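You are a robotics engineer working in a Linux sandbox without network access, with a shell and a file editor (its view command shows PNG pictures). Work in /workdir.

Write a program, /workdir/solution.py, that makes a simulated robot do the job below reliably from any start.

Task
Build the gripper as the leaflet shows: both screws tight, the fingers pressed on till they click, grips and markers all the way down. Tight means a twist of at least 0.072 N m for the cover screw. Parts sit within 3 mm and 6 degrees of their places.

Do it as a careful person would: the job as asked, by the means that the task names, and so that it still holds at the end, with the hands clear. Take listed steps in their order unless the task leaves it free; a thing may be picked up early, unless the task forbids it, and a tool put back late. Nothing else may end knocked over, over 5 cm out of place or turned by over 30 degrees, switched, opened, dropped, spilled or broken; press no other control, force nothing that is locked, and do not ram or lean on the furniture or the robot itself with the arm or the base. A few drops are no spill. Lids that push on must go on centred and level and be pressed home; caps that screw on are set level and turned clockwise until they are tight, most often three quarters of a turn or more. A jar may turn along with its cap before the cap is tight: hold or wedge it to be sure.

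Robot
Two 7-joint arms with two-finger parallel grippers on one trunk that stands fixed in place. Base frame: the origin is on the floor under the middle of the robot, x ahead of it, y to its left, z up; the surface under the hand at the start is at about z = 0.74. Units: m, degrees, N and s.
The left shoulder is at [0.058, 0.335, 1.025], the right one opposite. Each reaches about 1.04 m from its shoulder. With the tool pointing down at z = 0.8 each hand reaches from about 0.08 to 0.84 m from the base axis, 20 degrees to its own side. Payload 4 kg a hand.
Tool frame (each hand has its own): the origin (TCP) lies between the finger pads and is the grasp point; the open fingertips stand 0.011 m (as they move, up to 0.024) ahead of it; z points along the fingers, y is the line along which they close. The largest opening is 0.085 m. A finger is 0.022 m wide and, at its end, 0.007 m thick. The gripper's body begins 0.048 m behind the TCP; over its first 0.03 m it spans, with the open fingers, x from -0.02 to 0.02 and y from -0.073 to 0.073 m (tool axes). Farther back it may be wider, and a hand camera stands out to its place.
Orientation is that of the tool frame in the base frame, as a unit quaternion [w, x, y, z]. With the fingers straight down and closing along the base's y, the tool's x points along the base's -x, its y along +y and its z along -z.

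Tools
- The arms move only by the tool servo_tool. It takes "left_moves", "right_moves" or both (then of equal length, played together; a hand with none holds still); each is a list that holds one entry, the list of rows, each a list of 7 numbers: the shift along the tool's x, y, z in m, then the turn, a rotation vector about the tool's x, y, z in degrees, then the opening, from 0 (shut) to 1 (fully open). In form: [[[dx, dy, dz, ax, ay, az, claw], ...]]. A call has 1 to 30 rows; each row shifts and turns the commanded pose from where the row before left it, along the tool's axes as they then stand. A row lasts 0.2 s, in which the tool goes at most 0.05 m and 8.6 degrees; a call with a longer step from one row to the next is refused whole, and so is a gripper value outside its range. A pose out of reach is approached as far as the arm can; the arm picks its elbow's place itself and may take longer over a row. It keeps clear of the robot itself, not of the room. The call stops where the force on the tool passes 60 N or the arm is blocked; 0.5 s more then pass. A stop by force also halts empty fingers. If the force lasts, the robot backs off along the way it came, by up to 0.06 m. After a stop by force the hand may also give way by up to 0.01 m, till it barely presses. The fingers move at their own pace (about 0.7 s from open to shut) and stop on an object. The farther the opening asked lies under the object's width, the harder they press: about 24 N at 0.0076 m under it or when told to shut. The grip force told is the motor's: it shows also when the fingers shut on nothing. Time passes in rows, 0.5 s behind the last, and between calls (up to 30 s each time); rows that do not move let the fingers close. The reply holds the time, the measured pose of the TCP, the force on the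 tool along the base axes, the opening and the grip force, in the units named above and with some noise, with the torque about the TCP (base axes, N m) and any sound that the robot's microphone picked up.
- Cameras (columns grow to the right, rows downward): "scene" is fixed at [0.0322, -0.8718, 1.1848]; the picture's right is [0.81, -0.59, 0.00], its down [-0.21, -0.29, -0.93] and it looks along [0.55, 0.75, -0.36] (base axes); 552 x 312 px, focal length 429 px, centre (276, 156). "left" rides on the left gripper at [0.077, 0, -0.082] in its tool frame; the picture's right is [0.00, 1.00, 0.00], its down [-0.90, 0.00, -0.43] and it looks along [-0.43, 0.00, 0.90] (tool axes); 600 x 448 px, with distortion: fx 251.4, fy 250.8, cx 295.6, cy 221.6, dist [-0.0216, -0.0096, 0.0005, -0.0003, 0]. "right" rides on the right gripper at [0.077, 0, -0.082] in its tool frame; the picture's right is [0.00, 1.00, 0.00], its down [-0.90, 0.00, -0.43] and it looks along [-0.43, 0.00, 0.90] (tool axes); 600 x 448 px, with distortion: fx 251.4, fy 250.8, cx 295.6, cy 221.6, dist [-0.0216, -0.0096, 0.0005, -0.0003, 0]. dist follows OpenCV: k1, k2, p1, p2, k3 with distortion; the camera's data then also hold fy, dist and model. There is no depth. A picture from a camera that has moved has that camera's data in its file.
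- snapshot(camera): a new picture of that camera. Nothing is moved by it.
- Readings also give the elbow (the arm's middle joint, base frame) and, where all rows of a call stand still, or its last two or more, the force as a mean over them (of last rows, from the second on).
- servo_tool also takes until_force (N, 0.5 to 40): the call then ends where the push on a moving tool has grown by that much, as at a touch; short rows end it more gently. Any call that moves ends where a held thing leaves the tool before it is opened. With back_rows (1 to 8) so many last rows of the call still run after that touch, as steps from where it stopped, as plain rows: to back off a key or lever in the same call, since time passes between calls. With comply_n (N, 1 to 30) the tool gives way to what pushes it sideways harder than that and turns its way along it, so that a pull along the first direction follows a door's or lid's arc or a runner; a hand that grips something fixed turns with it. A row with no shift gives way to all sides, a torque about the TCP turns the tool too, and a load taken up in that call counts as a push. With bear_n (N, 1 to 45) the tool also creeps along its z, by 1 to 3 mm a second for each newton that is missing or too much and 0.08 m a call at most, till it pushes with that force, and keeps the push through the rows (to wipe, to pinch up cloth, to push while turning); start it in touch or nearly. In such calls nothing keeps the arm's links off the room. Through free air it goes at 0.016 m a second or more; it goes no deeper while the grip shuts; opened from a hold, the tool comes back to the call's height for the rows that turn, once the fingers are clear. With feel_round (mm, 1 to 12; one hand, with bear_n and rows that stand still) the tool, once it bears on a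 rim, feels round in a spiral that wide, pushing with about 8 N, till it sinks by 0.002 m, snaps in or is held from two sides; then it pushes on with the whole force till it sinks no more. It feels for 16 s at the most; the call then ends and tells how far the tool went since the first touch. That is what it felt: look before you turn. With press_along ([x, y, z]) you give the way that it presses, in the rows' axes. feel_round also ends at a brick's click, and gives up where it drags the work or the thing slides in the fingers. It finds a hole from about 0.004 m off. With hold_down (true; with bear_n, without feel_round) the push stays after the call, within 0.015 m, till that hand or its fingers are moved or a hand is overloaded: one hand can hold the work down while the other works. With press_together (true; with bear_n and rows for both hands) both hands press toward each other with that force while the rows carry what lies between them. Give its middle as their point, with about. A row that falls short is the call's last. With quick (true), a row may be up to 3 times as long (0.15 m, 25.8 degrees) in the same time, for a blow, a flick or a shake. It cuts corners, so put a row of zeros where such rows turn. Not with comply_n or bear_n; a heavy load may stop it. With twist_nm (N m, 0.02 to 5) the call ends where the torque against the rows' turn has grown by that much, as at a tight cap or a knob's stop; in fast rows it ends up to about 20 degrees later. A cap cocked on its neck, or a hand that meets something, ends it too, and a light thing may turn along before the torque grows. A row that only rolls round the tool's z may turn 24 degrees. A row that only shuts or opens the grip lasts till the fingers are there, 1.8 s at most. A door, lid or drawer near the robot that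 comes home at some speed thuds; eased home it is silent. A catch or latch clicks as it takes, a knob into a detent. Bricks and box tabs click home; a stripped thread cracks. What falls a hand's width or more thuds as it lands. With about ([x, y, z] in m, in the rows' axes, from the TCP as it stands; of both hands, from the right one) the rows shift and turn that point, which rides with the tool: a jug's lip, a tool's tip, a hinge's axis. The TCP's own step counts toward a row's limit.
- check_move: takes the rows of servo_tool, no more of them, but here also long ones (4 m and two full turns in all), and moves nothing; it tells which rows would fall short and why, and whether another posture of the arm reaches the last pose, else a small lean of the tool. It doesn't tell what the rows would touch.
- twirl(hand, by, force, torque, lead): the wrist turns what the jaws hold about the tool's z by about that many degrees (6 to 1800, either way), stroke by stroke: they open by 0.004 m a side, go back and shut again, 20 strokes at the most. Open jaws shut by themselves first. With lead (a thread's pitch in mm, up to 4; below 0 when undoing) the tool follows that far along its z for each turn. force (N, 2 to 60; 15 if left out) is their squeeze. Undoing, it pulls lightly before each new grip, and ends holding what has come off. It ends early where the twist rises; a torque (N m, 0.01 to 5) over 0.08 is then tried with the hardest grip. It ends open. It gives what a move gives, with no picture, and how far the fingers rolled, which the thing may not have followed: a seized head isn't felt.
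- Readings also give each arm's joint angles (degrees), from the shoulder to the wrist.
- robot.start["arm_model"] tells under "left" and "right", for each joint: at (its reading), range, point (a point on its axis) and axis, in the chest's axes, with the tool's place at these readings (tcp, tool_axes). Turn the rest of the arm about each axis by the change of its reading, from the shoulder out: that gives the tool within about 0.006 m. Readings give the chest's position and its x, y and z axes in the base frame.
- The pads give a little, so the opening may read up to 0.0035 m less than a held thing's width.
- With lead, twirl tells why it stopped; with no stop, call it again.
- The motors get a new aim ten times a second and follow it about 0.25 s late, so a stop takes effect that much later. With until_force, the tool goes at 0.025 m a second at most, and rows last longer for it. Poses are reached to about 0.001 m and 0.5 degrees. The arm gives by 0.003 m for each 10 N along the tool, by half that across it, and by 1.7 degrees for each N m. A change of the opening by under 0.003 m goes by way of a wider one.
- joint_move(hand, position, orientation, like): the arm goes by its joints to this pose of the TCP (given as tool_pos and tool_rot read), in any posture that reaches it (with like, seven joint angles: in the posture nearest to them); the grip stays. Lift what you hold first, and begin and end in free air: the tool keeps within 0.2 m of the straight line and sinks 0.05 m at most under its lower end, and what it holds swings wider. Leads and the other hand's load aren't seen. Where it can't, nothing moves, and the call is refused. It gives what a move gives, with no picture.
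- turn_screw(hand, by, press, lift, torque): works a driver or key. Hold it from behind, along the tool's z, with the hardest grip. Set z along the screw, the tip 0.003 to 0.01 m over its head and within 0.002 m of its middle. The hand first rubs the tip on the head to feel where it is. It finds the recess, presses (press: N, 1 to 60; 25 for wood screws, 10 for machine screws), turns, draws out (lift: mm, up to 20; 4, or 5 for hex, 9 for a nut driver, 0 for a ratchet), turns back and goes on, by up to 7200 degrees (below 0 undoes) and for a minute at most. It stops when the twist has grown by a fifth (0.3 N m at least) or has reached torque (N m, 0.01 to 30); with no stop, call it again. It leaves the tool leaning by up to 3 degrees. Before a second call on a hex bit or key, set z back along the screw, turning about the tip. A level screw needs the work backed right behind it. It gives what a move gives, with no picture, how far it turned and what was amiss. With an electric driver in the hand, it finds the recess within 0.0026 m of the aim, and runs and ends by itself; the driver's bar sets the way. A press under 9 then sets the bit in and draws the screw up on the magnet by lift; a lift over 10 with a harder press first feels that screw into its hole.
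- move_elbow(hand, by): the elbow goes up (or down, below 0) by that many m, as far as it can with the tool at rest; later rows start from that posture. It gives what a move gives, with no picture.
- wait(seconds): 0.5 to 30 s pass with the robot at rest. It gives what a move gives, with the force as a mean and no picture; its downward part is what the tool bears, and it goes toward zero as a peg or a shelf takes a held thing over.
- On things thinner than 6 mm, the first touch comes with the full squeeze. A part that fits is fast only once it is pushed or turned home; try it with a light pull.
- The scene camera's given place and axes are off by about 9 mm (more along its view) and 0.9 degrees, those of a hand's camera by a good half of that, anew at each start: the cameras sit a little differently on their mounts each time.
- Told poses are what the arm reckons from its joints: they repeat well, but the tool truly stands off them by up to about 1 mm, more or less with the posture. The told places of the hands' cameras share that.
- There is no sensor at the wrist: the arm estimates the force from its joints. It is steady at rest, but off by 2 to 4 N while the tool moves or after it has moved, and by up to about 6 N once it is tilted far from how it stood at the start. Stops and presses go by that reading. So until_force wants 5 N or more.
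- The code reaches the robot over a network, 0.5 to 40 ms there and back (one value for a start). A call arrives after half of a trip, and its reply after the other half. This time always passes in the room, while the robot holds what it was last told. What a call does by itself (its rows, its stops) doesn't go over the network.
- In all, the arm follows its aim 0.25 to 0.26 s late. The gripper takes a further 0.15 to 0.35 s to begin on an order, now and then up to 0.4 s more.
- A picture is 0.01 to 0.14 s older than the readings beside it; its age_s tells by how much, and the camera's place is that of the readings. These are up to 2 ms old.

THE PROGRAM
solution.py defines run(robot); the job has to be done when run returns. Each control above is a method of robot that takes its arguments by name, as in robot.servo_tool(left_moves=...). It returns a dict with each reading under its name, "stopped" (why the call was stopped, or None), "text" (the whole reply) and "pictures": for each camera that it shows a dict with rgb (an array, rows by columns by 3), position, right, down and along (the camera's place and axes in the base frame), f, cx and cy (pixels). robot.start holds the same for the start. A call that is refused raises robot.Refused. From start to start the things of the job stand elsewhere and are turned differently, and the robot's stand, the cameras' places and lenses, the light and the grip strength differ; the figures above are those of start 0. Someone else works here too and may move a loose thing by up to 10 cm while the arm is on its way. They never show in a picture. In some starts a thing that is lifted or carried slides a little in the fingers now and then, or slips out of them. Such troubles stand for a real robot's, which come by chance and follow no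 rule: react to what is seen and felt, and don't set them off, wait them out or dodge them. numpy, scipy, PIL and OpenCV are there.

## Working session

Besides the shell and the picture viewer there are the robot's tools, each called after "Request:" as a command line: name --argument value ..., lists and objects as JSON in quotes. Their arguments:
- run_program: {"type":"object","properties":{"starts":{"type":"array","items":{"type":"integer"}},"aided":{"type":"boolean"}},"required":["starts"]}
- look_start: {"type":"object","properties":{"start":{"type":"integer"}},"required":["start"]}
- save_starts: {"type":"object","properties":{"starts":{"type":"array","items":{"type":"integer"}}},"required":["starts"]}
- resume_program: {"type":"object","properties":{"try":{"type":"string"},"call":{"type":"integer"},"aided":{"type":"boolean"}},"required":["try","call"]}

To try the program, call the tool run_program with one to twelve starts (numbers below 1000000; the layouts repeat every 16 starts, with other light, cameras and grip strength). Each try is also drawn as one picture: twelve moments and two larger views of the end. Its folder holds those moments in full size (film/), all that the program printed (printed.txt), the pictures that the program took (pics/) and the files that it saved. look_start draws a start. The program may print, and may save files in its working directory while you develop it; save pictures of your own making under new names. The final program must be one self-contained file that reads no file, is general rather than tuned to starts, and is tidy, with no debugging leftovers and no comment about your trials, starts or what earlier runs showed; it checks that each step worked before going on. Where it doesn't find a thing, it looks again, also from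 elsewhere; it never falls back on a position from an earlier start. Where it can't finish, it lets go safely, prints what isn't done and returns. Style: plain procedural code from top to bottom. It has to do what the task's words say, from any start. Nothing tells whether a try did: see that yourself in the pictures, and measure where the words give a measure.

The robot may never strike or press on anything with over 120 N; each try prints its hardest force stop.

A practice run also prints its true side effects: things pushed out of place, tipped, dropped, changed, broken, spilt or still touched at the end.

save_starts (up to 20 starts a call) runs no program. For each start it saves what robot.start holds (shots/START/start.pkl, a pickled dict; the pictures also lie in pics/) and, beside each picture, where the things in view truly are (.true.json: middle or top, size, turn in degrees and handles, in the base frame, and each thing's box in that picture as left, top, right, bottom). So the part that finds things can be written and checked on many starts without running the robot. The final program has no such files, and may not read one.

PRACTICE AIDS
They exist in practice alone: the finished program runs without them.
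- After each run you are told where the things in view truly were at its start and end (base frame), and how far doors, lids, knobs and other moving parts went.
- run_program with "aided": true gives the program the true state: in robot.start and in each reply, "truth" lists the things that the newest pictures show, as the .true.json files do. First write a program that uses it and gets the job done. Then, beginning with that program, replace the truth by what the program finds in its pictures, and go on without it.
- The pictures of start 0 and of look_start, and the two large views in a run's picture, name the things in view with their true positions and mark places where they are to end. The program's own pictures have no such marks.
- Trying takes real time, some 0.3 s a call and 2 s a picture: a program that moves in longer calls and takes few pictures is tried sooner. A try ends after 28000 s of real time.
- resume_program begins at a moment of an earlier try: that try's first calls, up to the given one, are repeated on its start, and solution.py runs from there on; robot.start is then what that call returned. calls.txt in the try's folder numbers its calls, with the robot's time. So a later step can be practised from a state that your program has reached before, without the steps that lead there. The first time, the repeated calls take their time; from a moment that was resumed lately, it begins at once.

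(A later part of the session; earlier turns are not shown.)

```bash
cd /workdir && ls runs/044_start6 | head -30; grep -h "^X\| X " runs/044_start6/log.txt runs/044_start6/printed.txt | cut -c1-230 | head -150
```

```text
calls.txt
ck_0417.pkl
ck_0548.pkl
ck_0669.pkl
film
film.png
log.txt
p
pics
printed.txt
solution.py
448 X over t 656 q7 22 tip [-0.18 -0.18  0.89] lean 0.2 F [-0.5, 0.3, -0.7] Tz 0.01 screw [(0.809, -2.0)] H [([0.509, -0.004], -89.0)]
450 X sunk t 658 q7 22 tip [-0.18 -0.18  0.49] lean 0.2 F [0.5, 0.5, 0.3] Tz -0.03 screw [(0.809, -2.0)] H [([0.509, -0.004], -89.0)]
451 X roll45 t 660 q7 62 tip [-0.83 -0.98  0.1 ] lean 0.2 F [0.6, -0.1, 6.8] Tz -0.05 screw [(0.809, -44.0)] H [([0.509, -0.004], -89.0)]
452 X roll45 t 662 q7 102 tip [-1.47 -1.17  0.01] lean 0.5 F [-0.2, -1.0, 7.0] Tz -0.07 screw [(0.809, -89.0)] H [([0.509, -0.004], -89.0)]
453 X roll45 t 664 q7 143 tip [-2.7  -0.26  0.01] lean 0.5 F [0.4, -1.3, 7.6] Tz -0.07 screw [(0.809, -133.0)] H [([0.509, -0.003], -89.0)]
454 X roll45 t 666 q7 176 tip [-0.34  1.29 -0.59] lean 0.5 F [0.0, -0.2, 1.4] Tz -0.01 screw [(0.809, -177.0)] H [([0.509, -0.003], -89.0)]
455 X roll45 t 668 q7 177 tip [-0.31  0.84 -0.6 ] lean 0.3 F [0.1, 0.1, 3.3] Tz 0.06 screw [(0.809, -177.0)] H [([0.509, -0.003], -89.0)]
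456 X roll45 t 669 q7 177 tip [-0.31  0.94 -0.6 ] lean 0.3 F [0.1, 0.0, 3.3] Tz 0.06 screw [(0.809, -177.0)] H [([0.509, -0.003], -89.0)]
460 X over t 679 q7 12 tip [-0.14  0.19  3.9 ] lean 0.3 F [0.5, -1.0, -0.6] Tz -0.06 screw [(0.809, -177.0)] H [([0.509, -0.003], -89.0)]
461 X sunk t 681 q7 12 tip [-0.65 -0.5   0.  ] lean 0.3 F [-0.3, 0.2, 1.9] Tz -0.04 screw [(0.809, -177.0)] H [([0.509, -0.003], -89.0)]
462 X roll t 687 q7 177 tip [-1.12  0.75 -0.9 ] lean 0.4 F [-0.3, 0.5, 6.8] Tz 0.01 screw [(0.809, 4.0)] H [([0.509, -0.003], -89.0)]
465 X over t 697 q7 13 tip [ 0.23 -0.13  3.69] lean 0.4 F [0.3, -0.3, -2.0] Tz -0.03 screw [(0.809, 7.0)] H [([0.509, -0.003], -89.0)]
466 X sunk t 699 q7 12 tip [ 0.42 -0.38 -0.71] lean 0.2 F [0.8, 0.3, 3.1] Tz -0.09 screw [(0.809, 7.0)] H [([0.509, -0.003], -89.0)]
467 X roll t 705 q7 176 tip [-0.72  0.95 -4.4 ] lean 0.4 F [-0.2, -0.1, 3.5] Tz 0.05 screw [(0.808, -159.0)] H [([0.509, -0.003], -89.0)]
472 X over t 716 q7 11 tip [-0.16  0.22  0.  ] lean 0.3 F [0.2, -0.8, -1.5] Tz -0.16 screw [(0.808, -159.0)] H [([0.509, -0.003], -89.0)]
473 X sunk t 718 q7 11 tip [-2.05 -0.6  -3.28] lean 0.8 F [0.1, 0.2, 0.2] Tz -0.14 screw [(0.808, -159.0)] H [([0.509, -0.003], -89.0)]
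474 X roll t 724 q7 177 tip [-1.2   0.59 -4.8 ] lean 0.7 F [-0.1, 0.7, 5.3] Tz -0.05 screw [(0.808, 24.0)] H [([0.509, -0.003], -89.0)]
478 X over t 734 q7 11 tip [0.01 0.33 0.09] lean 0.1 F [0.4, -0.1, -1.0] Tz 0.01 screw [(0.808, 24.0)] H [([0.509, -0.003], -89.0)]
479 X sunk t 736 q7 11 tip [-1.34 -0.63 -4.6 ] lean 0.3 F [0.8, -0.7, 4.8] Tz 0.05 screw [(0.808, 24.0)] H [([0.509, -0.003], -89.0)]
480 X roll t 742 q7 176 tip [-1.58  0.57 -5.4 ] lean 0.6 F [0.8, 0.6, 7.4] Tz -0.1 screw [(0.807, -156.0)] H [([0.509, -0.003], -89.0)]
483 X over t 752 q7 12 tip [-0.17  0.24 -1.3 ] lean 0.4 F [0.4, 0.4, -1.2] Tz -0.13 screw [(0.807, -156.0)] H [([0.509, -0.003], -89.0)]
484 X sunk t 754 q7 12 tip [-1.73 -0.4  -5.19] lean 0.6 F [-0.1, -0.1, 0.6] Tz -0.16 screw [(0.807, -156.0)] H [([0.509, -0.003], -89.0)]
485 X roll t 760 q7 177 tip [-1.2   0.59 -5.5 ] lean 0.7 F [-1.1, 0.6, 6.2] Tz -0.05 screw [(0.807, 25.0)] H [([0.509, -0.003], -89.0)]
492 X over t 773 q7 12 tip [-0.17 -0.43 -0.81] lean 0.4 F [0.1, -0.1, -1.9] Tz -0.02 screw [(0.807, 72.0)] H [([0.509, -0.003], -89.0)]
493 X sunk t 775 q7 11 tip [-1.86 -1.15 -4.4 ] lean 0.7 F [-0.4, -1.1, 4.1] Tz 0.05 screw [(0.807, 72.0)] H [([0.509, -0.003], -89.0)]
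494 X roll t 781 q7 176 tip [-1.18  1.07 -5.79] lean 0.7 F [-0.1, -0.6, 6.8] Tz -0.11 screw [(0.807, -68.0)] H [([0.509, -0.003], -89.0)]
499 X sunk t 792 q7 12 tip [-1.34 -1.   -5.7 ] lean 0.4 F [0.4, -0.4, 1.3] Tz -0.06 screw [(0.807, -68.0)] H [([0.509, -0.003], -89.0)]
500 X roll30 t 794 q7 39 tip [-2.17 -0.55 -5.89] lean 0.6 F [-0.3, 1.2, 7.5] Tz 0.0 screw [(0.807, -95.0)] H [([0.509, -0.003], -89.0)]
501 X roll30 t 796 q7 66 tip [-2.24 -0.45 -5.99] lean 0.5 F [0.5, -0.3, 7.2] Tz -0.07 screw [(0.807, -125.0)] H [([0.509, -0.003], -89.0)]
502 X roll30 t 798 q7 94 tip [-1.87 -0.05 -5.89] lean 0.6 F [-1.3, 0.8, 7.2] Tz -0.05 screw [(0.807, -155.0)] H [([0.509, -0.003], -89.0)]
503 X roll30 t 799 q7 123 tip [-2.12  0.69 -6.08] lean 0.7 F [-1.0, 0.4, 7.1] Tz 0.03 screw [(0.807, 175.0)] H [([0.509, -0.003], -89.0)]
504 X roll30 t 801 q7 151 tip [-1.48  0.76 -6.2 ] lean 0.3 F [-0.8, 0.4, 7.4] Tz 0.0 screw [(0.806, 145.0)] H [([0.509, -0.003], -89.0)]
505 X roll30 t 803 q7 177 tip [-1.14  0.66 -6.3 ] lean 0.4 F [-2.1, 0.4, 5.4] Tz -0.12 screw [(0.806, 116.0)] H [([0.509, -0.003], -89.0)]
506 X roll30 t 804 q7 177 tip [-1.23  0.46 -6.3 ] lean 0.2 F [-0.7, 0.1, 6.4] Tz -0.01 screw [(0.806, 114.0)] H [([0.509, -0.003], -89.0)]
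507 X roll30 t 804 q7 176 tip [-1.3   0.62 -6.21] lean 0.2 F [0.0, 0.1, 7.9] Tz 0.07 screw [(0.806, 114.0)] H [([0.509, -0.003], -89.0)]
508 X roll30 t 805 q7 176 tip [-1.3   0.62 -6.21] lean 0.2 F [-0.1, 0.1, 8.0] Tz 0.07 screw [(0.806, 114.0)] H [([0.509, -0.003], -89.0)]
517 X sunk t 820 q7 12 tip [-1.2   0.34 -5.6 ] lean 0.6 F [0.3, -0.2, 3.6] Tz -0.06 screw [(0.807, 21.0)] H [([0.509, -0.003], -89.0)]
518 X roll30 t 822 q7 39 tip [-1.8   0.09 -5.7 ] lean 0.5 F [-1.1, -0.6, 6.0] Tz -0.1 screw [(0.807, -9.0)] H [([0.509, -0.003], -89.0)]
519 X roll30 t 824 q7 66 tip [-1.7   0.91 -5.69] lean 0.6 F [-0.9, -1.8, 7.9] Tz -0.06 screw [(0.807, -37.0)] H [([0.509, -0.003], -89.0)]
520 X roll30 t 825 q7 94 tip [-2.2   1.45 -5.78] lean 0.7 F [-0.5, -1.1, 7.4] Tz -0.07 screw [(0.807, -68.0)] H [([0.509, -0.003], -89.0)]
521 X roll30 t 827 q7 122 tip [-1.94  1.84 -5.88] lean 0.6 F [-1.3, -0.2, 8.0] Tz 0.02 screw [(0.807, -98.0)] H [([0.509, -0.003], -89.0)]
522 X roll30 t 829 q7 151 tip [-1.84  1.74 -5.99] lean 0.6 F [-0.5, -0.1, 7.6] Tz 0.05 screw [(0.807, -128.0)] H [([0.509, -0.003], -89.0)]
523 X roll30 t 830 q7 177 tip [-1.3   1.66 -5.87] lean 0.8 F [-1.6, -0.2, 5.0] Tz 0.01 screw [(0.807, -157.0)] H [([0.509, -0.003], -89.0)]
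524 X roll30 t 831 q7 176 tip [-0.99  1.62 -5.91] lean 0.2 F [-0.8, 0.7, 5.8] Tz 0.07 screw [(0.807, -158.0)] H [([0.509, -0.003], -89.0)]
525 X roll30 t 832 q7 176 tip [-1.18  1.75 -5.9 ] lean 0.3 F [-0.7, 0.5, 6.1] Tz 0.04 screw [(0.807, -158.0)] H [([0.509, -0.003], -89.0)]
526 X roll30 t 833 q7 176 tip [-1.18  1.75 -5.9 ] lean 0.3 F [-0.7, 0.5, 6.2] Tz 0.04 screw [(0.807, -158.0)] H [([0.509, -0.003], -89.0)]
535 X sunk t 848 q7 11 tip [-0.92  0.59 -5.8 ] lean 0.4 F [0.2, -1.4, 3.8] Tz 0.02 screw [(0.807, -159.0)] H [([0.509, -0.003], -89.0)]
536 X roll30 t 850 q7 38 tip [-1.24  0.39 -5.9 ] lean 0.4 F [-0.4, -0.7, 7.5] Tz -0.02 screw [(0.807, 172.0)] H [([0.509, -0.003], -89.0)]
537 X roll30 t 852 q7 66 tip [-1.66  0.4  -6.2 ] lean 0.2 F [-0.1, -1.0, 7.0] Tz 0.02 screw [(0.806, 141.0)] H [([0.509, -0.003], -89.0)]
538 X roll30 t 853 q7 94 tip [-2.01  0.86 -6.3 ] lean 0.3 F [-0.3, -1.2, 6.9] Tz 0.03 screw [(0.806, 111.0)] H [([0.509, -0.003], -89.0)]
539 X roll30 t 855 q7 122 tip [-1.53  1.21 -6.3 ] lean 0.4 F [-1.4, -1.0, 8.2] Tz -0.04 screw [(0.806, 81.0)] H [([0.509, -0.003], -89.0)]
540 X roll30 t 857 q7 151 tip [-1.72  1.4  -6.29] lean 0.4 F [-1.4, -1.3, 6.8] Tz -0.07 screw [(0.806, 51.0)] H [([0.509, -0.003], -89.0)]
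541 X roll30 t 858 q7 177 tip [-1.3   1.46 -6.39] lean 0.4 F [-0.6, -1.8, 5.1] Tz -0.17 screw [(0.806, 22.0)] H [([0.509, -0.003], -89.0)]
542 X roll30 t 859 q7 176 tip [-1.35  1.47 -6.5 ] lean 0.3 F [-1.3, -1.0, 6.9] Tz -0.13 screw [(0.806, 21.0)] H [([0.509, -0.003], -89.0)]
543 X roll30 t 860 q7 177 tip [-1.55  1.64 -6.5 ] lean 0.2 F [-0.4, -0.7, 6.7] Tz -0.1 screw [(0.806, 20.0)] H [([0.509, -0.003], -89.0)]
544 X roll30 t 861 q7 177 tip [-1.55  1.64 -6.5 ] lean 0.2 F [-0.3, -0.6, 6.8] Tz -0.11 screw [(0.806, 20.0)] H [([0.509, -0.003], -89.0)]
558 X over t 884 q7 -129 tip [0.37 0.08 1.3 ] lean 0.1 F [0.5, 0.6, -0.6] Tz -0.07 screw [(0.809, 20.0)] H [([0.509, -0.003], -89.0)]
560 X sunk t 886 q7 -129 tip [ 0.16 -0.22  0.4 ] lean 0.1 F [0.3, 0.4, 1.0] Tz -0.11 screw [(0.809, 20.0)] H [([0.509, -0.003], -89.0)]
561 X roll45 t 888 q7 -88 tip [-0.17  0.19  0.1 ] lean 0.3 F [-0.5, 1.3, 7.2] Tz -0.03 screw [(0.809, -23.0)] H [([0.509, -0.003], -89.0)]
562 X roll45 t 890 q7 -46 tip [0.03 0.57 0.01] lean 0.3 F [-0.3, 0.7, 7.8] Tz -0.1 screw [(0.809, -67.0)] H [([0.509, -0.003], -89.0)]
563 X roll45 t 892 q7 -4 tip [ 0.07  0.83 -0.  ] lean 0.0 F [-0.8, 0.7, 8.0] Tz -0.08 screw [(0.809, -112.0)] H [([0.509, -0.003], -89.0)]
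564 X roll45 t 894 q7 38 tip [ 0.32  1.05 -0.19] lean 0.3 F [-1.3, 1.1, 7.8] Tz -0.15 screw [(0.809, -157.0)] H [([0.509, -0.003], -89.0)]
565 X roll45 t 896 q7 80 tip [ 0.7   0.68 -0.5 ] lean 0.5 F [-0.7, 1.5, 5.7] Tz -0.04 screw [(0.809, 158.0)] H [([0.509, -0.003], -89.0)]
566 X roll45 t 899 q7 124 tip [ 0.94  0.18 -0.51] lean 0.4 F [-1.6, 1.9, 8.0] Tz -0.07 screw [(0.809, 113.0)] H [([0.509, -0.003], -88.0)]
573 X over t 910 q7 -129 tip [ 0.09 -0.05  3.79] lean 0.1 F [-1.5, 0.5, -1.5] Tz -0.09 screw [(0.809, 128.0)] H [([0.509, -0.003], -88.0)]
574 X sunk t 912 q7 -129 tip [-0.52 -0.1  -0.6 ] lean 0.2 F [-1.7, 0.3, 4.6] Tz -0.05 screw [(0.809, 128.0)] H [([0.509, -0.003], -88.0)]
575 X roll t 920 q7 123 tip [-1.2  -1.46 -4.08] lean 0.5 F [0.5, -1.0, 7.4] Tz 0.0 screw [(0.808, -95.0)] H [([0.509, -0.003], -89.0)]
581 X over t 930 q7 -129 tip [ 0.03 -0.17  0.48] lean 0.7 F [-1.4, -0.3, -1.3] Tz -0.08 screw [(0.809, 173.0)] H [([0.509, -0.003], -88.0)]
582 X sunk t 932 q7 -129 tip [-0.69  0.35 -3.11] lean 0.7 F [-1.1, 0.3, 4.4] Tz -0.06 screw [(0.809, 173.0)] H [([0.509, -0.003], -88.0)]
583 X roll t 940 q7 124 tip [-0.85 -1.8  -3.89] lean 0.4 F [0.3, -0.5, 7.5] Tz -0.02 screw [(0.808, -93.0)] H [([0.509, -0.003], -88.0)]
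590 X over t 951 q7 -129 tip [-0.29 -0.11  0.59] lean 0.1 F [0.5, -0.3, -0.9] Tz -0.13 screw [(0.809, 172.0)] H [([0.509, -0.003], -88.0)]
591 X sunk t 953 q7 -129 tip [-0.69  0.   -3.01] lean 0.1 F [-0.2, 0.3, 4.4] Tz -0.01 screw [(0.809, 172.0)] H [([0.509, -0.003], -88.0)]
592 X roll t 961 q7 123 tip [-0.82 -1.05 -3.89] lean 0.2 F [0.2, -0.8, 8.3] Tz -0.06 screw [(0.808, -97.0)] H [([0.509, -0.003], -88.0)]
596 X over t 969 q7 -129 tip [0.29 0.19 0.38] lean 0.5 F [-0.6, 0.7, -1.8] Tz -0.11 screw [(0.809, 172.0)] H [([0.509, -0.003], -88.0)]
597 X sunk t 971 q7 -129 tip [-0.14  0.42 -3.12] lean 0.4 F [-1.2, 0.4, 4.3] Tz -0.1 screw [(0.809, 172.0)] H [([0.509, -0.003], -88.0)]
598 X roll t 979 q7 123 tip [-0.53 -1.24 -3.88] lean 0.5 F [-1.4, 0.8, 7.2] Tz -0.03 screw [(0.808, -96.0)] H [([0.509, -0.003], -88.0)]
605 X over t 990 q7 -129 tip [0.38 0.45 0.49] lean 0.4 F [-0.4, -0.2, -0.2] Tz -0.09 screw [(0.809, 172.0)] H [([0.509, -0.003], -88.0)]
606 X sunk t 992 q7 -129 tip [-0.36  0.2  -3.01] lean 0.2 F [-1.0, 0.1, 1.5] Tz -0.07 screw [(0.809, 172.0)] H [([0.509, -0.003], -88.0)]
607 X roll t 1000 q7 123 tip [-0.51 -0.67 -4.18] lean 0.5 F [0.4, -0.9, 6.1] Tz -0.08 screw [(0.808, -94.0)] H [([0.509, -0.003], -88.0)]
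611 X over t 1008 q7 -128 tip [ 0.19 -0.17  0.39] lean 0.3 F [0.0, -0.3, -0.5] Tz -0.05 screw [(0.809, 171.0)] H [([0.509, -0.003], -88.0)]
612 X sunk t 1010 q7 -128 tip [-0.45  0.56 -3.  ] lean 0.1 F [-0.5, -0.7, 0.8] Tz -0.12 screw [(0.809, 172.0)] H [([0.509, -0.003], -88.0)]
613 X roll t 1018 q7 123 tip [-0.52 -0.68 -4.08] lean 0.4 F [0.0, -0.4, 8.4] Tz -0.22 screw [(0.808, -96.0)] H [([0.509, -0.003], -88.0)]
620 X sunk t 1030 q7 -128 tip [-0.31  0.81 -2.98] lean 0.4 F [0.3, -0.9, -0.2] Tz -0.17 screw [(0.809, 172.0)] H [([0.509, -0.003], -88.0)]
621 X roll30 t 1032 q7 -101 tip [ 0.04  0.73 -3.19] lean 0.3 F [-1.5, 1.5, 13.5] Tz -0.09 screw [(0.809, 143.0)] H [([0.509, -0.003], -88.0)]
622 X roll30 t 1033 q7 -73 tip [ 0.36  0.42 -3.27] lean 0.6 F [-1.0, 2.2, 12.7] Tz -0.07 screw [(0.809, 113.0)] H [([0.509, -0.003], -88.0)]
623 X roll30 t 1035 q7 -46 tip [ 0.66  0.21 -3.19] lean 0.2 F [-1.2, 0.6, 13.0] Tz -0.09 screw [(0.809, 83.0)] H [([0.509, -0.003], -88.0)]
624 X roll30 t 1037 q7 -18 tip [ 0.66 -0.05 -3.38] lean 0.4 F [-1.3, 0.7, 13.2] Tz -0.1 screw [(0.809, 53.0)] H [([0.509, -0.003], -88.0)]
625 X roll30 t 1038 q7 10 tip [ 0.05 -0.2  -3.6 ] lean 0.2 F [-1.1, 0.9, 13.2] Tz -0.2 screw [(0.808, 23.0)] H [([0.509, -0.003], -88.0)]
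626 X roll30 t 1040 q7 38 tip [-0.03 -0.95 -3.7 ] lean 0.3 F [1.1, 1.9, 13.3] Tz -0.08 screw [(0.808, -7.0)] H [([0.509, -0.003], -88.0)]
627 X roll30 t 1042 q7 66 tip [-0.67 -0.29 -3.81] lean 0.3 F [-0.4, 0.6, 13.3] Tz -0.1 screw [(0.808, -36.0)] H [([0.509, -0.003], -88.0)]
628 X roll30 t 1043 q7 95 tip [-1.02  0.15 -3.91] lean 0.3 F [-1.8, 0.1, 14.0] Tz -0.17 screw [(0.808, -66.0)] H [([0.509, -0.003], -88.0)]
629 X roll30 t 1045 q7 124 tip [-0.55  0.21 -4.2 ] lean 0.3 F [-2.4, 0.3, 13.0] Tz -0.01 screw [(0.808, -96.0)] H [([0.509, -0.003], -88.0)]
638 X sunk t 1058 q7 -129 tip [-0.29  0.25 -3.19] lean 0.2 F [-1.9, 1.3, 3.4] Tz -0.08 screw [(0.809, 173.0)] H [([0.509, -0.004], -88.0)]
639 X roll30 t 1060 q7 -102 tip [-0.03  0.28 -3.2 ] lean 0.2 F [-2.1, 2.3, 12.9] Tz -0.12 screw [(0.809, 144.0)] H [([0.509, -0.004], -88.0)]
640 X roll30 t 1062 q7 -74 tip [ 0.38 -0.03 -3.3 ] lean 0.1 F [-2.2, 1.3, 12.7] Tz -0.09 screw [(0.809, 114.0)] H [([0.509, -0.004], -88.0)]
641 X roll30 t 1063 q7 -47 tip [ 0.46 -0.55 -3.51] lean 0.2 F [-2.1, 0.9, 13.2] Tz -0.13 screw [(0.809, 83.0)] H [([0.509, -0.004], -88.0)]
642 X roll30 t 1065 q7 -19 tip [-0.75 -1.14 -3.52] lean 0.3 F [-2.6, 0.3, 13.3] Tz -0.06 screw [(0.809, 54.0)] H [([0.509, -0.004], -88.0)]
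643 X roll30 t 1067 q7 9 tip [-0.92 -0.48 -3.6 ] lean 0.2 F [-1.3, 1.3, 13.4] Tz -0.09 screw [(0.808, 23.0)] H [([0.509, -0.004], -88.0)]
644 X roll30 t 1068 q7 37 tip [-0.88 -0.59 -3.9 ] lean 0.2 F [-1.5, 1.2, 12.7] Tz -0.18 screw [(0.808, -6.0)] H [([0.509, -0.004], -88.0)]
645 X roll30 t 1070 q7 66 tip [-1.07 -0.75 -4.1 ] lean 0.3 F [-1.8, 0.4, 12.4] Tz -0.02 screw [(0.808, -36.0)] H [([0.509, -0.004], -88.0)]
646 X roll30 t 1072 q7 94 tip [-0.97 -0.1  -3.99] lean 0.3 F [-0.8, 1.0, 12.5] Tz -0.17 screw [(0.808, -66.0)] H [([0.509, -0.004], -88.0)]
647 X roll30 t 1073 q7 123 tip [-0.69  0.28 -4.1 ] lean 0.0 F [-1.5, 0.3, 13.5] Tz -0.15 screw [(0.808, -96.0)] H [([0.509, -0.004], -88.0)]
656 X sunk t 1086 q7 -129 tip [ 0.16  0.23 -3.11] lean 0.3 F [-1.3, 0.3, 4.0] Tz -0.08 screw [(0.809, 172.0)] H [([0.509, -0.004], -88.0)]
657 X roll30 t 1088 q7 -101 tip [ 0.44 -0.1  -3.21] lean 0.3 F [-0.7, 1.9, 12.3] Tz -0.19 screw [(0.809, 143.0)] H [([0.509, -0.004], -88.0)]
658 X roll30 t 1090 q7 -74 tip [ 0.5  -0.61 -3.52] lean 0.5 F [-1.0, 1.0, 11.5] Tz -0.09 screw [(0.809, 112.0)] H [([0.509, -0.004], -88.0)]
659 X roll30 t 1092 q7 -46 tip [ 0.05 -0.8  -3.61] lean 0.4 F [-1.0, 1.6, 13.8] Tz -0.14 screw [(0.809, 82.0)] H [([0.509, -0.004], -88.0)]
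660 X roll30 t 1093 q7 -18 tip [-0.65 -1.1  -3.6 ] lean 0.6 F [-1.2, 2.1, 13.1] Tz -0.07 screw [(0.809, 52.0)] H [([0.509, -0.004], -88.0)]
661 X roll30 t 1095 q7 9 tip [-0.56 -1.23 -3.78] lean 0.8 F [-0.4, -0.1, 12.9] Tz -0.04 screw [(0.808, 22.0)] H [([0.509, -0.004], -88.0)]
662 X roll30 t 1097 q7 38 tip [-0.83 -0.82 -3.89] lean 0.4 F [-1.2, -0.7, 13.3] Tz -0.11 screw [(0.808, -8.0)] H [([0.509, -0.004], -88.0)]
663 X roll30 t 1098 q7 65 tip [-1.12 -0.35 -3.76] lean 0.7 F [-0.9, 0.0, 12.7] Tz -0.12 screw [(0.808, -38.0)] H [([0.509, -0.004], -88.0)]
664 X roll30 t 1100 q7 94 tip [-1.16 -0.03 -3.98] lean 0.4 F [-2.1, 0.0, 14.0] Tz 0.0 screw [(0.808, -68.0)] H [([0.509, -0.004], -88.0)]
665 X roll30 t 1102 q7 123 tip [-0.87  0.11 -3.99] lean 0.3 F [-1.1, -0.5, 13.3] Tz -0.08 screw [(0.808, -98.0)] H [([0.509, -0.004], -88.0)]
```

```bash
cd /workdir && cat dev/h_base.py; cat dev/lg.sh; grep -n -i "heard\|crack" runs/044_start6/log.txt | head -40
```

```text
import pickle,sys,time,os,traceback,resource
NAMES={'gripper housing':'housing','servo':'servo','pinion':'pinion','jaw rack':'rack','slotted cover':'cover','finger grip':'grip','finger marker':'marker','cover screw':'screw','gripper finger':'finger'}
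CALLS=[0]; TRUTH={}; LOGF=open('log.txt','a'); NOTE=[]
def out(*a): print(CALLS[0],*a,file=LOGF,flush=True)
def f6(T): return ' '.join('%.2f'%v for v in np.r_[T[:3,3]*1e3,Rotation.from_matrix(T[:3,:3]).as_rotvec(degrees=True)])
def say(tag,*a):
    if a and isinstance(a[0],dict):
        thing,T,sup=a[:3]; F=a[3] if len(a)>3 else None
        d=inv(thing['pose'])@T if F is None else inv(F)@T@inv(thing['pose'])@F
        if F is not None: d[:3,3]=(inv(F)@T)[:3,3]-(inv(F)@thing['pose'])[:3,3]
        out(tag,thing['kind'],'sup %.2f'%sup,'d',f6(d),'| at',f6(T if F is None else inv(F)@T))
    elif tag in('entry','down','felt','pressed'):
        hand,seat=a; out(tag,f6(inv(housing()['pose']@seat)@tool(hand)@world['held'][hand]['in_hand']),'F',world['reading'][hand+'_contact_force'])
    elif tag=='TROUBLE':
        out(tag,a[0],'@',' '.join(f.name for f in traceback.extract_tb(sys.exc_info()[2]))); NOTE.append('%d %s'%(CALLS[0],a[0]))
    else: out(tag,*[np.round(v,4) if isinstance(v,(float,np.ndarray)) else v for v in a])
class Spy:
    def __init__(s,robot): s.robot=robot; s.start=robot.start; s.Refused=robot.Refused
    def __getattr__(s,name):
        def call(**kw):
            r=getattr(s.robot,name)(**kw); CALLS[0]+=1
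            if 'truth' in r: TRUTH['now']=r['truth']
            for l in r.get('text','').split('\n'):
                if l and not l.startswith(('left_','right_','t:','chest','truth','stopped: None','left joints allow','right joints allow')) and name!='snapshot': out('   >',l[:250])
            return r
        return call
_look=look
def look(hand):
    p=_look(hand); os.makedirs('p',exist_ok=True)
    st=dict(things=[(t['kind'],t['pose']) for t in world['things']],built=[(t['kind'],t['seat']) for t in world['built']],held={h:(t['kind'],t['in_hand']) for h,t in world['held'].items() if t},mount=dict(world['mount']),table=world['table'])
    pickle.dump(dict(p,state=st,truth=TRUTH.get('now')),open('p/%04d.pkl'%CALLS[0],'wb')); return p
def checkpoint(tag):
    pickle.dump({k:v for k,v in world.items() if k not in ('robot','shapes')}|{'calls':CALLS[0],'results':RESULTS},open('ck_%04d.pkl'%CALLS[0],'wb'))
    out('=========',tag,'t',world['reading']['t'],'cpu %.0f'%time.process_time(),'MB',resource.getrusage(0).ru_maxrss//1024)
_insist=insist
RESULTS=[]; SKIP=[]
def insist(step,*args,**kw):
    if SKIP: RESULTS.append(SKIP.pop(0)); return RESULTS[-1]
    checkpoint(step.__name__+' '+(args[0] if args and isinstance(args[0],str) else ''))
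    RESULTS.append(_insist(step,*args,**kw)); return RESULTS[-1]
def restore(robot,path):
    world.update(pickle.load(open(path,'rb'))); CALLS[0]=world.pop('calls'); SKIP[:]=world.pop('results',world['built']); world['robot']=robot
    world['shapes']=make_shapes(); world['shapes']['shell']=world['shapes']['housing']; rebuild()
_run=run
def run(robot):
    try: _run(Spy(robot))
    except Exception: out(traceback.format_exc()); print(traceback.format_exc()[-600:])
    out('END t',world['reading']['t'],'cpu %.0f'%time.process_time())
    print('built',len(world['built']),'calls',CALLS[0],'t %.0f'%world['reading']['t'],'troubles',len(NOTE),NOTE[:3])
#!/bin/bash
# lg.sh RUN FROM TO [filter]
awk -v a=$2 -v b=$3 '$1>=a && $1<=b' /workdir/runs/$1*/log.txt | sed -e 's/the force on the tool changed by as much as was asked.*/FORCE/' -e 's/np.float64//g; s/array//g' | grep -Ev "${4:-^$}" | cut -c1-${5:-170}
```

```bash
cd /workdir && sed -n '573,600p' runs/044_start6/calls.txt | cut -c1-200; dev/lg.sh 044 573 583 | cut -c1-260
```

```text
573 909.5 s servo_tool
574 911.6 s servo_tool
575 919.6 s servo_tool
576 920.6 s servo_tool
577 926.0 s servo_tool
578 926.9 s servo_tool
579 927.8 s servo_tool
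580 928.7 s servo_tool
581 929.6 s servo_tool
582 931.8 s servo_tool
583 939.8 s servo_tool
584 940.7 s servo_tool
585 946.1 s servo_tool
586 947.0 s servo_tool
587 947.9 s servo_tool
588 948.8 s servo_tool
589 949.7 s servo_tool
590 950.6 s servo_tool
591 952.8 s servo_tool
592 960.8 s servo_tool
593 961.7 s servo_tool
594 967.1 s servo_tool
595 968.0 s servo_tool
596 968.9 s servo_tool
597 971.0 s servo_tool
598 979.0 s servo_tool
599 980.0 s servo_tool
600 985.4 s servo_tool
573 X over t 910 q7 -129 tip [ 0.09 -0.05  3.79] lean 0.1 F [-1.5, 0.5, -1.5] Tz -0.09 screw [(0.809, 128.0)] H [([0.509, -0.003], -88.0)]
574 X sunk t 912 q7 -129 tip [-0.52 -0.1  -0.6 ] lean 0.2 F [-1.7, 0.3, 4.6] Tz -0.05 screw [(0.809, 128.0)] H [([0.509, -0.003], -88.0)]
575 X roll t 920 q7 123 tip [-1.2  -1.46 -4.08] lean 0.5 F [0.5, -1.0, 7.4] Tz 0.0 screw [(0.808, -95.0)] H [([0.509, -0.003], -89.0)]
581 X over t 930 q7 -129 tip [ 0.03 -0.17  0.48] lean 0.7 F [-1.4, -0.3, -1.3] Tz -0.08 screw [(0.809, 173.0)] H [([0.509, -0.003], -88.0)]
582 X sunk t 932 q7 -129 tip [-0.69  0.35 -3.11] lean 0.7 F [-1.1, 0.3, 4.4] Tz -0.06 screw [(0.809, 173.0)] H [([0.509, -0.003], -88.0)]
583 X roll t 940 q7 124 tip [-0.85 -1.8  -3.89] lean 0.4 F [0.3, -0.5, 7.5] Tz -0.02 screw [(0.808, -93.0)] H [([0.509, -0.003], -88.0)]
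```

```bash
cd /workdir && cat src/g_look.py
```

```text
# ---------------------------------------------------------------- keeping track of things

def known(kind):
    return [thing for thing in world["things"] + world["built"] + list(world["held"].values()) if thing and thing["kind"] == kind]


def loose(kind):
    return [thing for thing in world["things"] if thing["kind"] == kind]


def forget(thing):
    world["things"] = apart(world["things"], thing)
    world["last_seen"][thing["kind"]] = thing["pose"]


def doubt(thing):
    """Forgets a thing, and notes that it is not worth going there for it again."""
    forget(thing)
    world["doubts"].append((thing["kind"], middle(thing)))


def present(thing, pictures, T):
    """The share of a thing's inside, at a pose, in which the pictures show something other than plain ground."""
    yes, seen = showing([(picture, colour_map(picture)) for picture in pictures], moved(T, shape(thing)["probes"]), -1)
    return (yes.sum() + 1) / (seen.sum() + 1)


def candidates(kind, pictures, low, high, fallen):
    """What find gives, rated lower where a close look has found nothing before."""
    found = find(kind, pictures, low, high, rests_of(kind, fallen))
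    for thing in found:
        thing["rating"] -= 0.15 * sum(was == kind and norm(spot - middle(thing)) < 0.008 for was, spot in world["doubts"])
    return sorted(found, key=lambda thing: -thing["rating"])


def take_stock(pictures, low, high, fallen=()):
    """Forgets the things that the pictures show to be gone, and finds the missing ones in a patch of the table."""
    for thing in world["things"]:
        if thing["kind"] != "leaflet" and present(thing, pictures, thing["pose"]) < 0.45:
            forget(thing)
    for kind, (count, _, _) in KINDS.items():
        missing = count - len(known(kind))
        if missing > 0:
            found = candidates(kind, pictures, low, high, kind in fallen)
            say("found", kind, [(round(thing["rating"], 2), np.round(middle(thing), 3), round(lean(thing["rest"]))) for thing in found[:3]])
            world["things"] += [thing for thing in found if thing["rating"] > 0.33][:missing]


def sweep(aside=0.0):
    """Pictures of the whole table."""
    pictures, row = [], [(0.42, 0.94, 0), (0.57, 0.94, 0), (0.70, 0.96, 12)]
    for hand, lanes in (("right", (-0.38, -0.12)), ("left", (0.36, 0.12))):
        park(other(hand))
        for y, stops in zip(lanes, (row, row[::-1])):
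            for x, z, tilt in stops:
                goals = [(abs(yaw) / 30, tool_down((x - aside, y + aside, z), yaw, tilt)) for yaw in (0, -15, 15, -30, 30)]
                travel(hand, handiest(hand, goals, z), z, FULL_WIDTH)
                pictures.append(look(hand))
    return pictures


def survey():
    pictures = sweep()
    for hand in HANDS:
        say("cal", calibrate(hand, [picture for picture in pictures if picture["hand"] == hand]))
    take_stock(pictures, *BENCH)
    map_ground(pictures)


def look_round(spot):
    """Close pictures of the table round a spot."""
    hand = min(HANDS, key=lambda hand: norm(spot - shoulder(hand)) + bool(world["held"][hand]))
    park(other(hand))
    pictures = []
    for dx, dy in ((0.03, 0.06), (0.03, -0.06), (-0.05, -0.05), (-0.05, 0.05)):
        goals = []
        for yaw, tilt, up in itertools.product((0, -30, 30, -60, 60, 180), (0, 20, 40), (0.095, 0.13, 0.17)):
            T = shift(spot[0] + dx, spot[1] + dy, world["table"]) @ tool_down((0, 0, 0), bearing(hand, spot) + yaw, tilt) @ shift(z=-up)
            if in_reach(hand, T) and T[2, 3] > world["table"] + 0.085 and clearance(T, FULL_WIDTH) > 0.02:
                goals.append((abs(yaw) / 60 + tilt / 30 + up * 15, T))
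        try:
            travel(hand, handiest(hand, goals, cruise()), cruise(), None if world["held"][hand] else FULL_WIDTH)
            pictures.append(look(hand))
        except Trouble:
            continue
    return pictures


def search(kind):
    """Looks for a part where it was last, then wherever something like it shows on the whole table."""
    spots = [moved(world["last_seen"][kind], world["shapes"][kind]["probes"][0])] if kind in world["last_seen"] else []
    for aside in (0.04, -0.03, None):
        for spot in spots:
            take_stock(look_round(spot), spot[:2] - 0.15, spot[:2] + 0.15, [kind])
            if loose(kind):
                return
        if aside:
            spots = [middle(thing) for thing in candidates(kind, sweep(aside), *BENCH, True)[:3]]
    raise Trouble("no " + kind + " is to be seen")


def slid_over(picture, thing, span):
    """The poses, the best first, at which a thing fits a picture when it is slid and turned a little on the table."""
    found, centre = [], middle(thing)
    hiding = screens(picture, centre, thing)
    for yaw in (0, -7, 7, -14, 14):
        if abs(yaw) < 180 / KINDS[thing["kind"]][1]:
            T = shift(*centre) @ turn("z", yaw) @ shift(*-centre) @ thing["pose"]
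            match, step = slide(picture, shape(thing), T, hiding, span)
            found.append((-match, shift(*on_level(picture, project(picture, centre) + step, centre[2])[0] - centre) @ T))
    return [T for _, T in sorted(found, key=lambda option: option[0])]


def bar_contrast(picture, T):
    """How much darker a marker's top is along the place of its bar than beside it."""
    lines = moved(T, np.array([ring([(x, y) for y in (-3, -1, 1, 3)], 18.1) for x in (-2.03, -4.07, 0.5)]))
    return sample(smooth(picture), project(picture, lines)).mean((1, 2)) @ [-2, 1, 1]


def confirm(thing, picture):
    """Measures a thing in a close picture, or forgets it if it isn't there."""
    fits = [measure(thing, [picture], T) for T in [thing["pose"]] + slid_over(picture, thing, 14)[:2]]
    T, support = max(fits, key=lambda result: result[1])
    if thing["kind"] == "marker" and lean(T) < 30:
        T, support = measure(thing, [picture], max((T @ turn("z", a) for a in (0, 90, 180, 270)), key=lambda S: bar_contrast(picture, S)))
    say("confirm", thing, T, support)
    if support < (0.2 if thing["kind"] == "screw" else 0.38) or present(thing, [picture], T) < 0.6:
        doubt(thing)
        raise Trouble("the " + thing["kind"] + " is not where it was")
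    thing["pose"] = T


def best_fit(fits, expected):
    """Of several (pose, support) results the best; those far from the expected pose have to be better to count."""
    return max(fits, key=lambda result: result[1] - 12 * norm(result[0][:3, 3] - expected[:3, 3]))


def check_hold(hand, picture):
    """Measures how a thing lies in the fingers. It may have slid down the pads, and the long screwdriver may be askew."""
    thing = world["held"][hand]
    thing["pose"] = expected = picture["tool"] @ thing["in_hand"]
    pads, views = picture["tool"] @ shift(z=0.02), [(picture, screens(picture, picture["tool"][:3, 3], thing))]
    if thing["kind"] == "screwdriver":
        sureness = belief((1.5, 0.5, 2), (2, 2, 0.5), inv(expected) @ pads)
        starts = [pads @ turn("x", a) @ turn("y", b) @ inv(pads) @ expected for a in (0, -1.5, 1.5) for b in (0, -1.5, 1.5)]
    else:
        sureness = belief((0.3, 0.2, 2.5), (0.3, 0.8, 0.4), inv(expected) @ pads)
        starts = [shift(z=-slid * MM) @ expected for slid in (0, 2.5, 5, 7.5)]
    T, support = best_fit([fit(shape(thing), T, views, expected, sureness) for T in starts], expected)
    say("hold", thing, T, support, picture["tool"])
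    thing["in_hand"] = inv(picture["tool"]) @ T


def check_tip(hand, picture):
    """Measures where the tip of a held screw or screwdriver is, once its height is known."""
    thing = world["held"][hand]
    thing["pose"] = expected = picture["tool"] @ thing["in_hand"]
    model, views = shape(thing), [(picture, screens(picture, expected[:3, 3], thing))]
    if thing["kind"] == "screw":
        model, sureness = only(model, model["points"][:, 2] < 9 * MM), belief((3, 3, 0.1), 0.3)
    else:
        sureness = belief((3, 3, 0.1), (1, 1, 0.3))
    starts = [shift(*(picture["tool"][:3, :2] @ (x * MM, y * MM))[:2]) @ expected for x in (0, -1.5, 1.5, -3, 3) for y in (0, -1.2, 1.2)]
    T, support = best_fit([fit(model, T, views, expected, sureness) for T in starts], expected)
    say("tip", thing, T, support, picture["tool"])
    thing["in_hand"] = inv(picture["tool"]) @ T


def assembled(parts):
    return merged([(world["shapes"]["shell"], np.eye(4))] + [(shape(part), part["seat"]) for part in parts])


def rebuild():
    """Makes one shape of the housing and what is fitted to it."""
    world["shapes"]["housing"] = assembled(world["built"])


def check_work(pictures):
    """Measures where the housing stands."""
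    work = housing()
    if len(pictures) == 1:
        confirm(work, pictures[0])
    views = [(picture, screens(picture, middle(work), work)) for picture in pictures]
    T, support = fit(shape(work), work["pose"], views, level(work, work["pose"]), belief([20, 20, 1], [0.15, 0.15, 20]))
    say("work", work, T, support)
    work["pose"] = T


def upright(T):
    return shift(*T[:3, 3]) @ turn("z", heading(T))


def in_line(T):
    """A pose on the housing's long axis and square to it, as near as can be to the given one."""
    return shift(T[0, 3], 0, T[2, 3]) @ turn("z", 180 * round(heading(T) / 180))


def fit_fitted(parts, pictures, expected, steps, sureness):
    """The pose on the housing of the first of several parts that move as one, and the share of their edges found."""
    work = housing()
    model = merged([(shape(part), inv(parts[0]["seat"]) @ part["seat"]) for part in parts])
    others = assembled(apart(world["built"], *parts))["hull"], work["pose"]
    views = [(picture, screens(picture, middle(work), work) + [others]) for picture in pictures]
    expected, steps = work["pose"] @ expected, np.array(steps) @ work["pose"][:3, :3].T
    match = edge_match(views, model, expected, steps)
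    peaks = [k for k in np.argsort(-match) if len(steps) < 4 or match[k] == match[max(0, k - 1):k + 2].max()][:3]
    T, support = best_fit([fit(model, shift(*steps[k]) @ expected, views, expected, sureness) for k in peaks], expected)
    return inv(work["pose"]) @ T, support


def check_train(root, pictures):
    """Measures a part in the housing again, along with all that rides on it. A rack may have slid."""
    parts = [part for part in world["built"] if part["root"] == root]
    was, slides = parts[0]["seat"], parts[0]["kind"] == "rack"
    steps = [(x * MM, 0, 0) for x in (np.arange(-12, 12.1, 0.75) if slides and len(pictures) <= len(parts) else [0])]
    T, support = fit_fitted(parts, pictures, in_line(was), steps, belief([5 if slides else 1, 0.3, 0.15], [0.3, 0.3, 0.5]))
    say("parent", dict(parts[0], pose=was), T, support)
    if support > 0.25:
        for part in parts:
            part["seat"] = upright(T) @ inv(was) @ part["seat"]
        rebuild()
```

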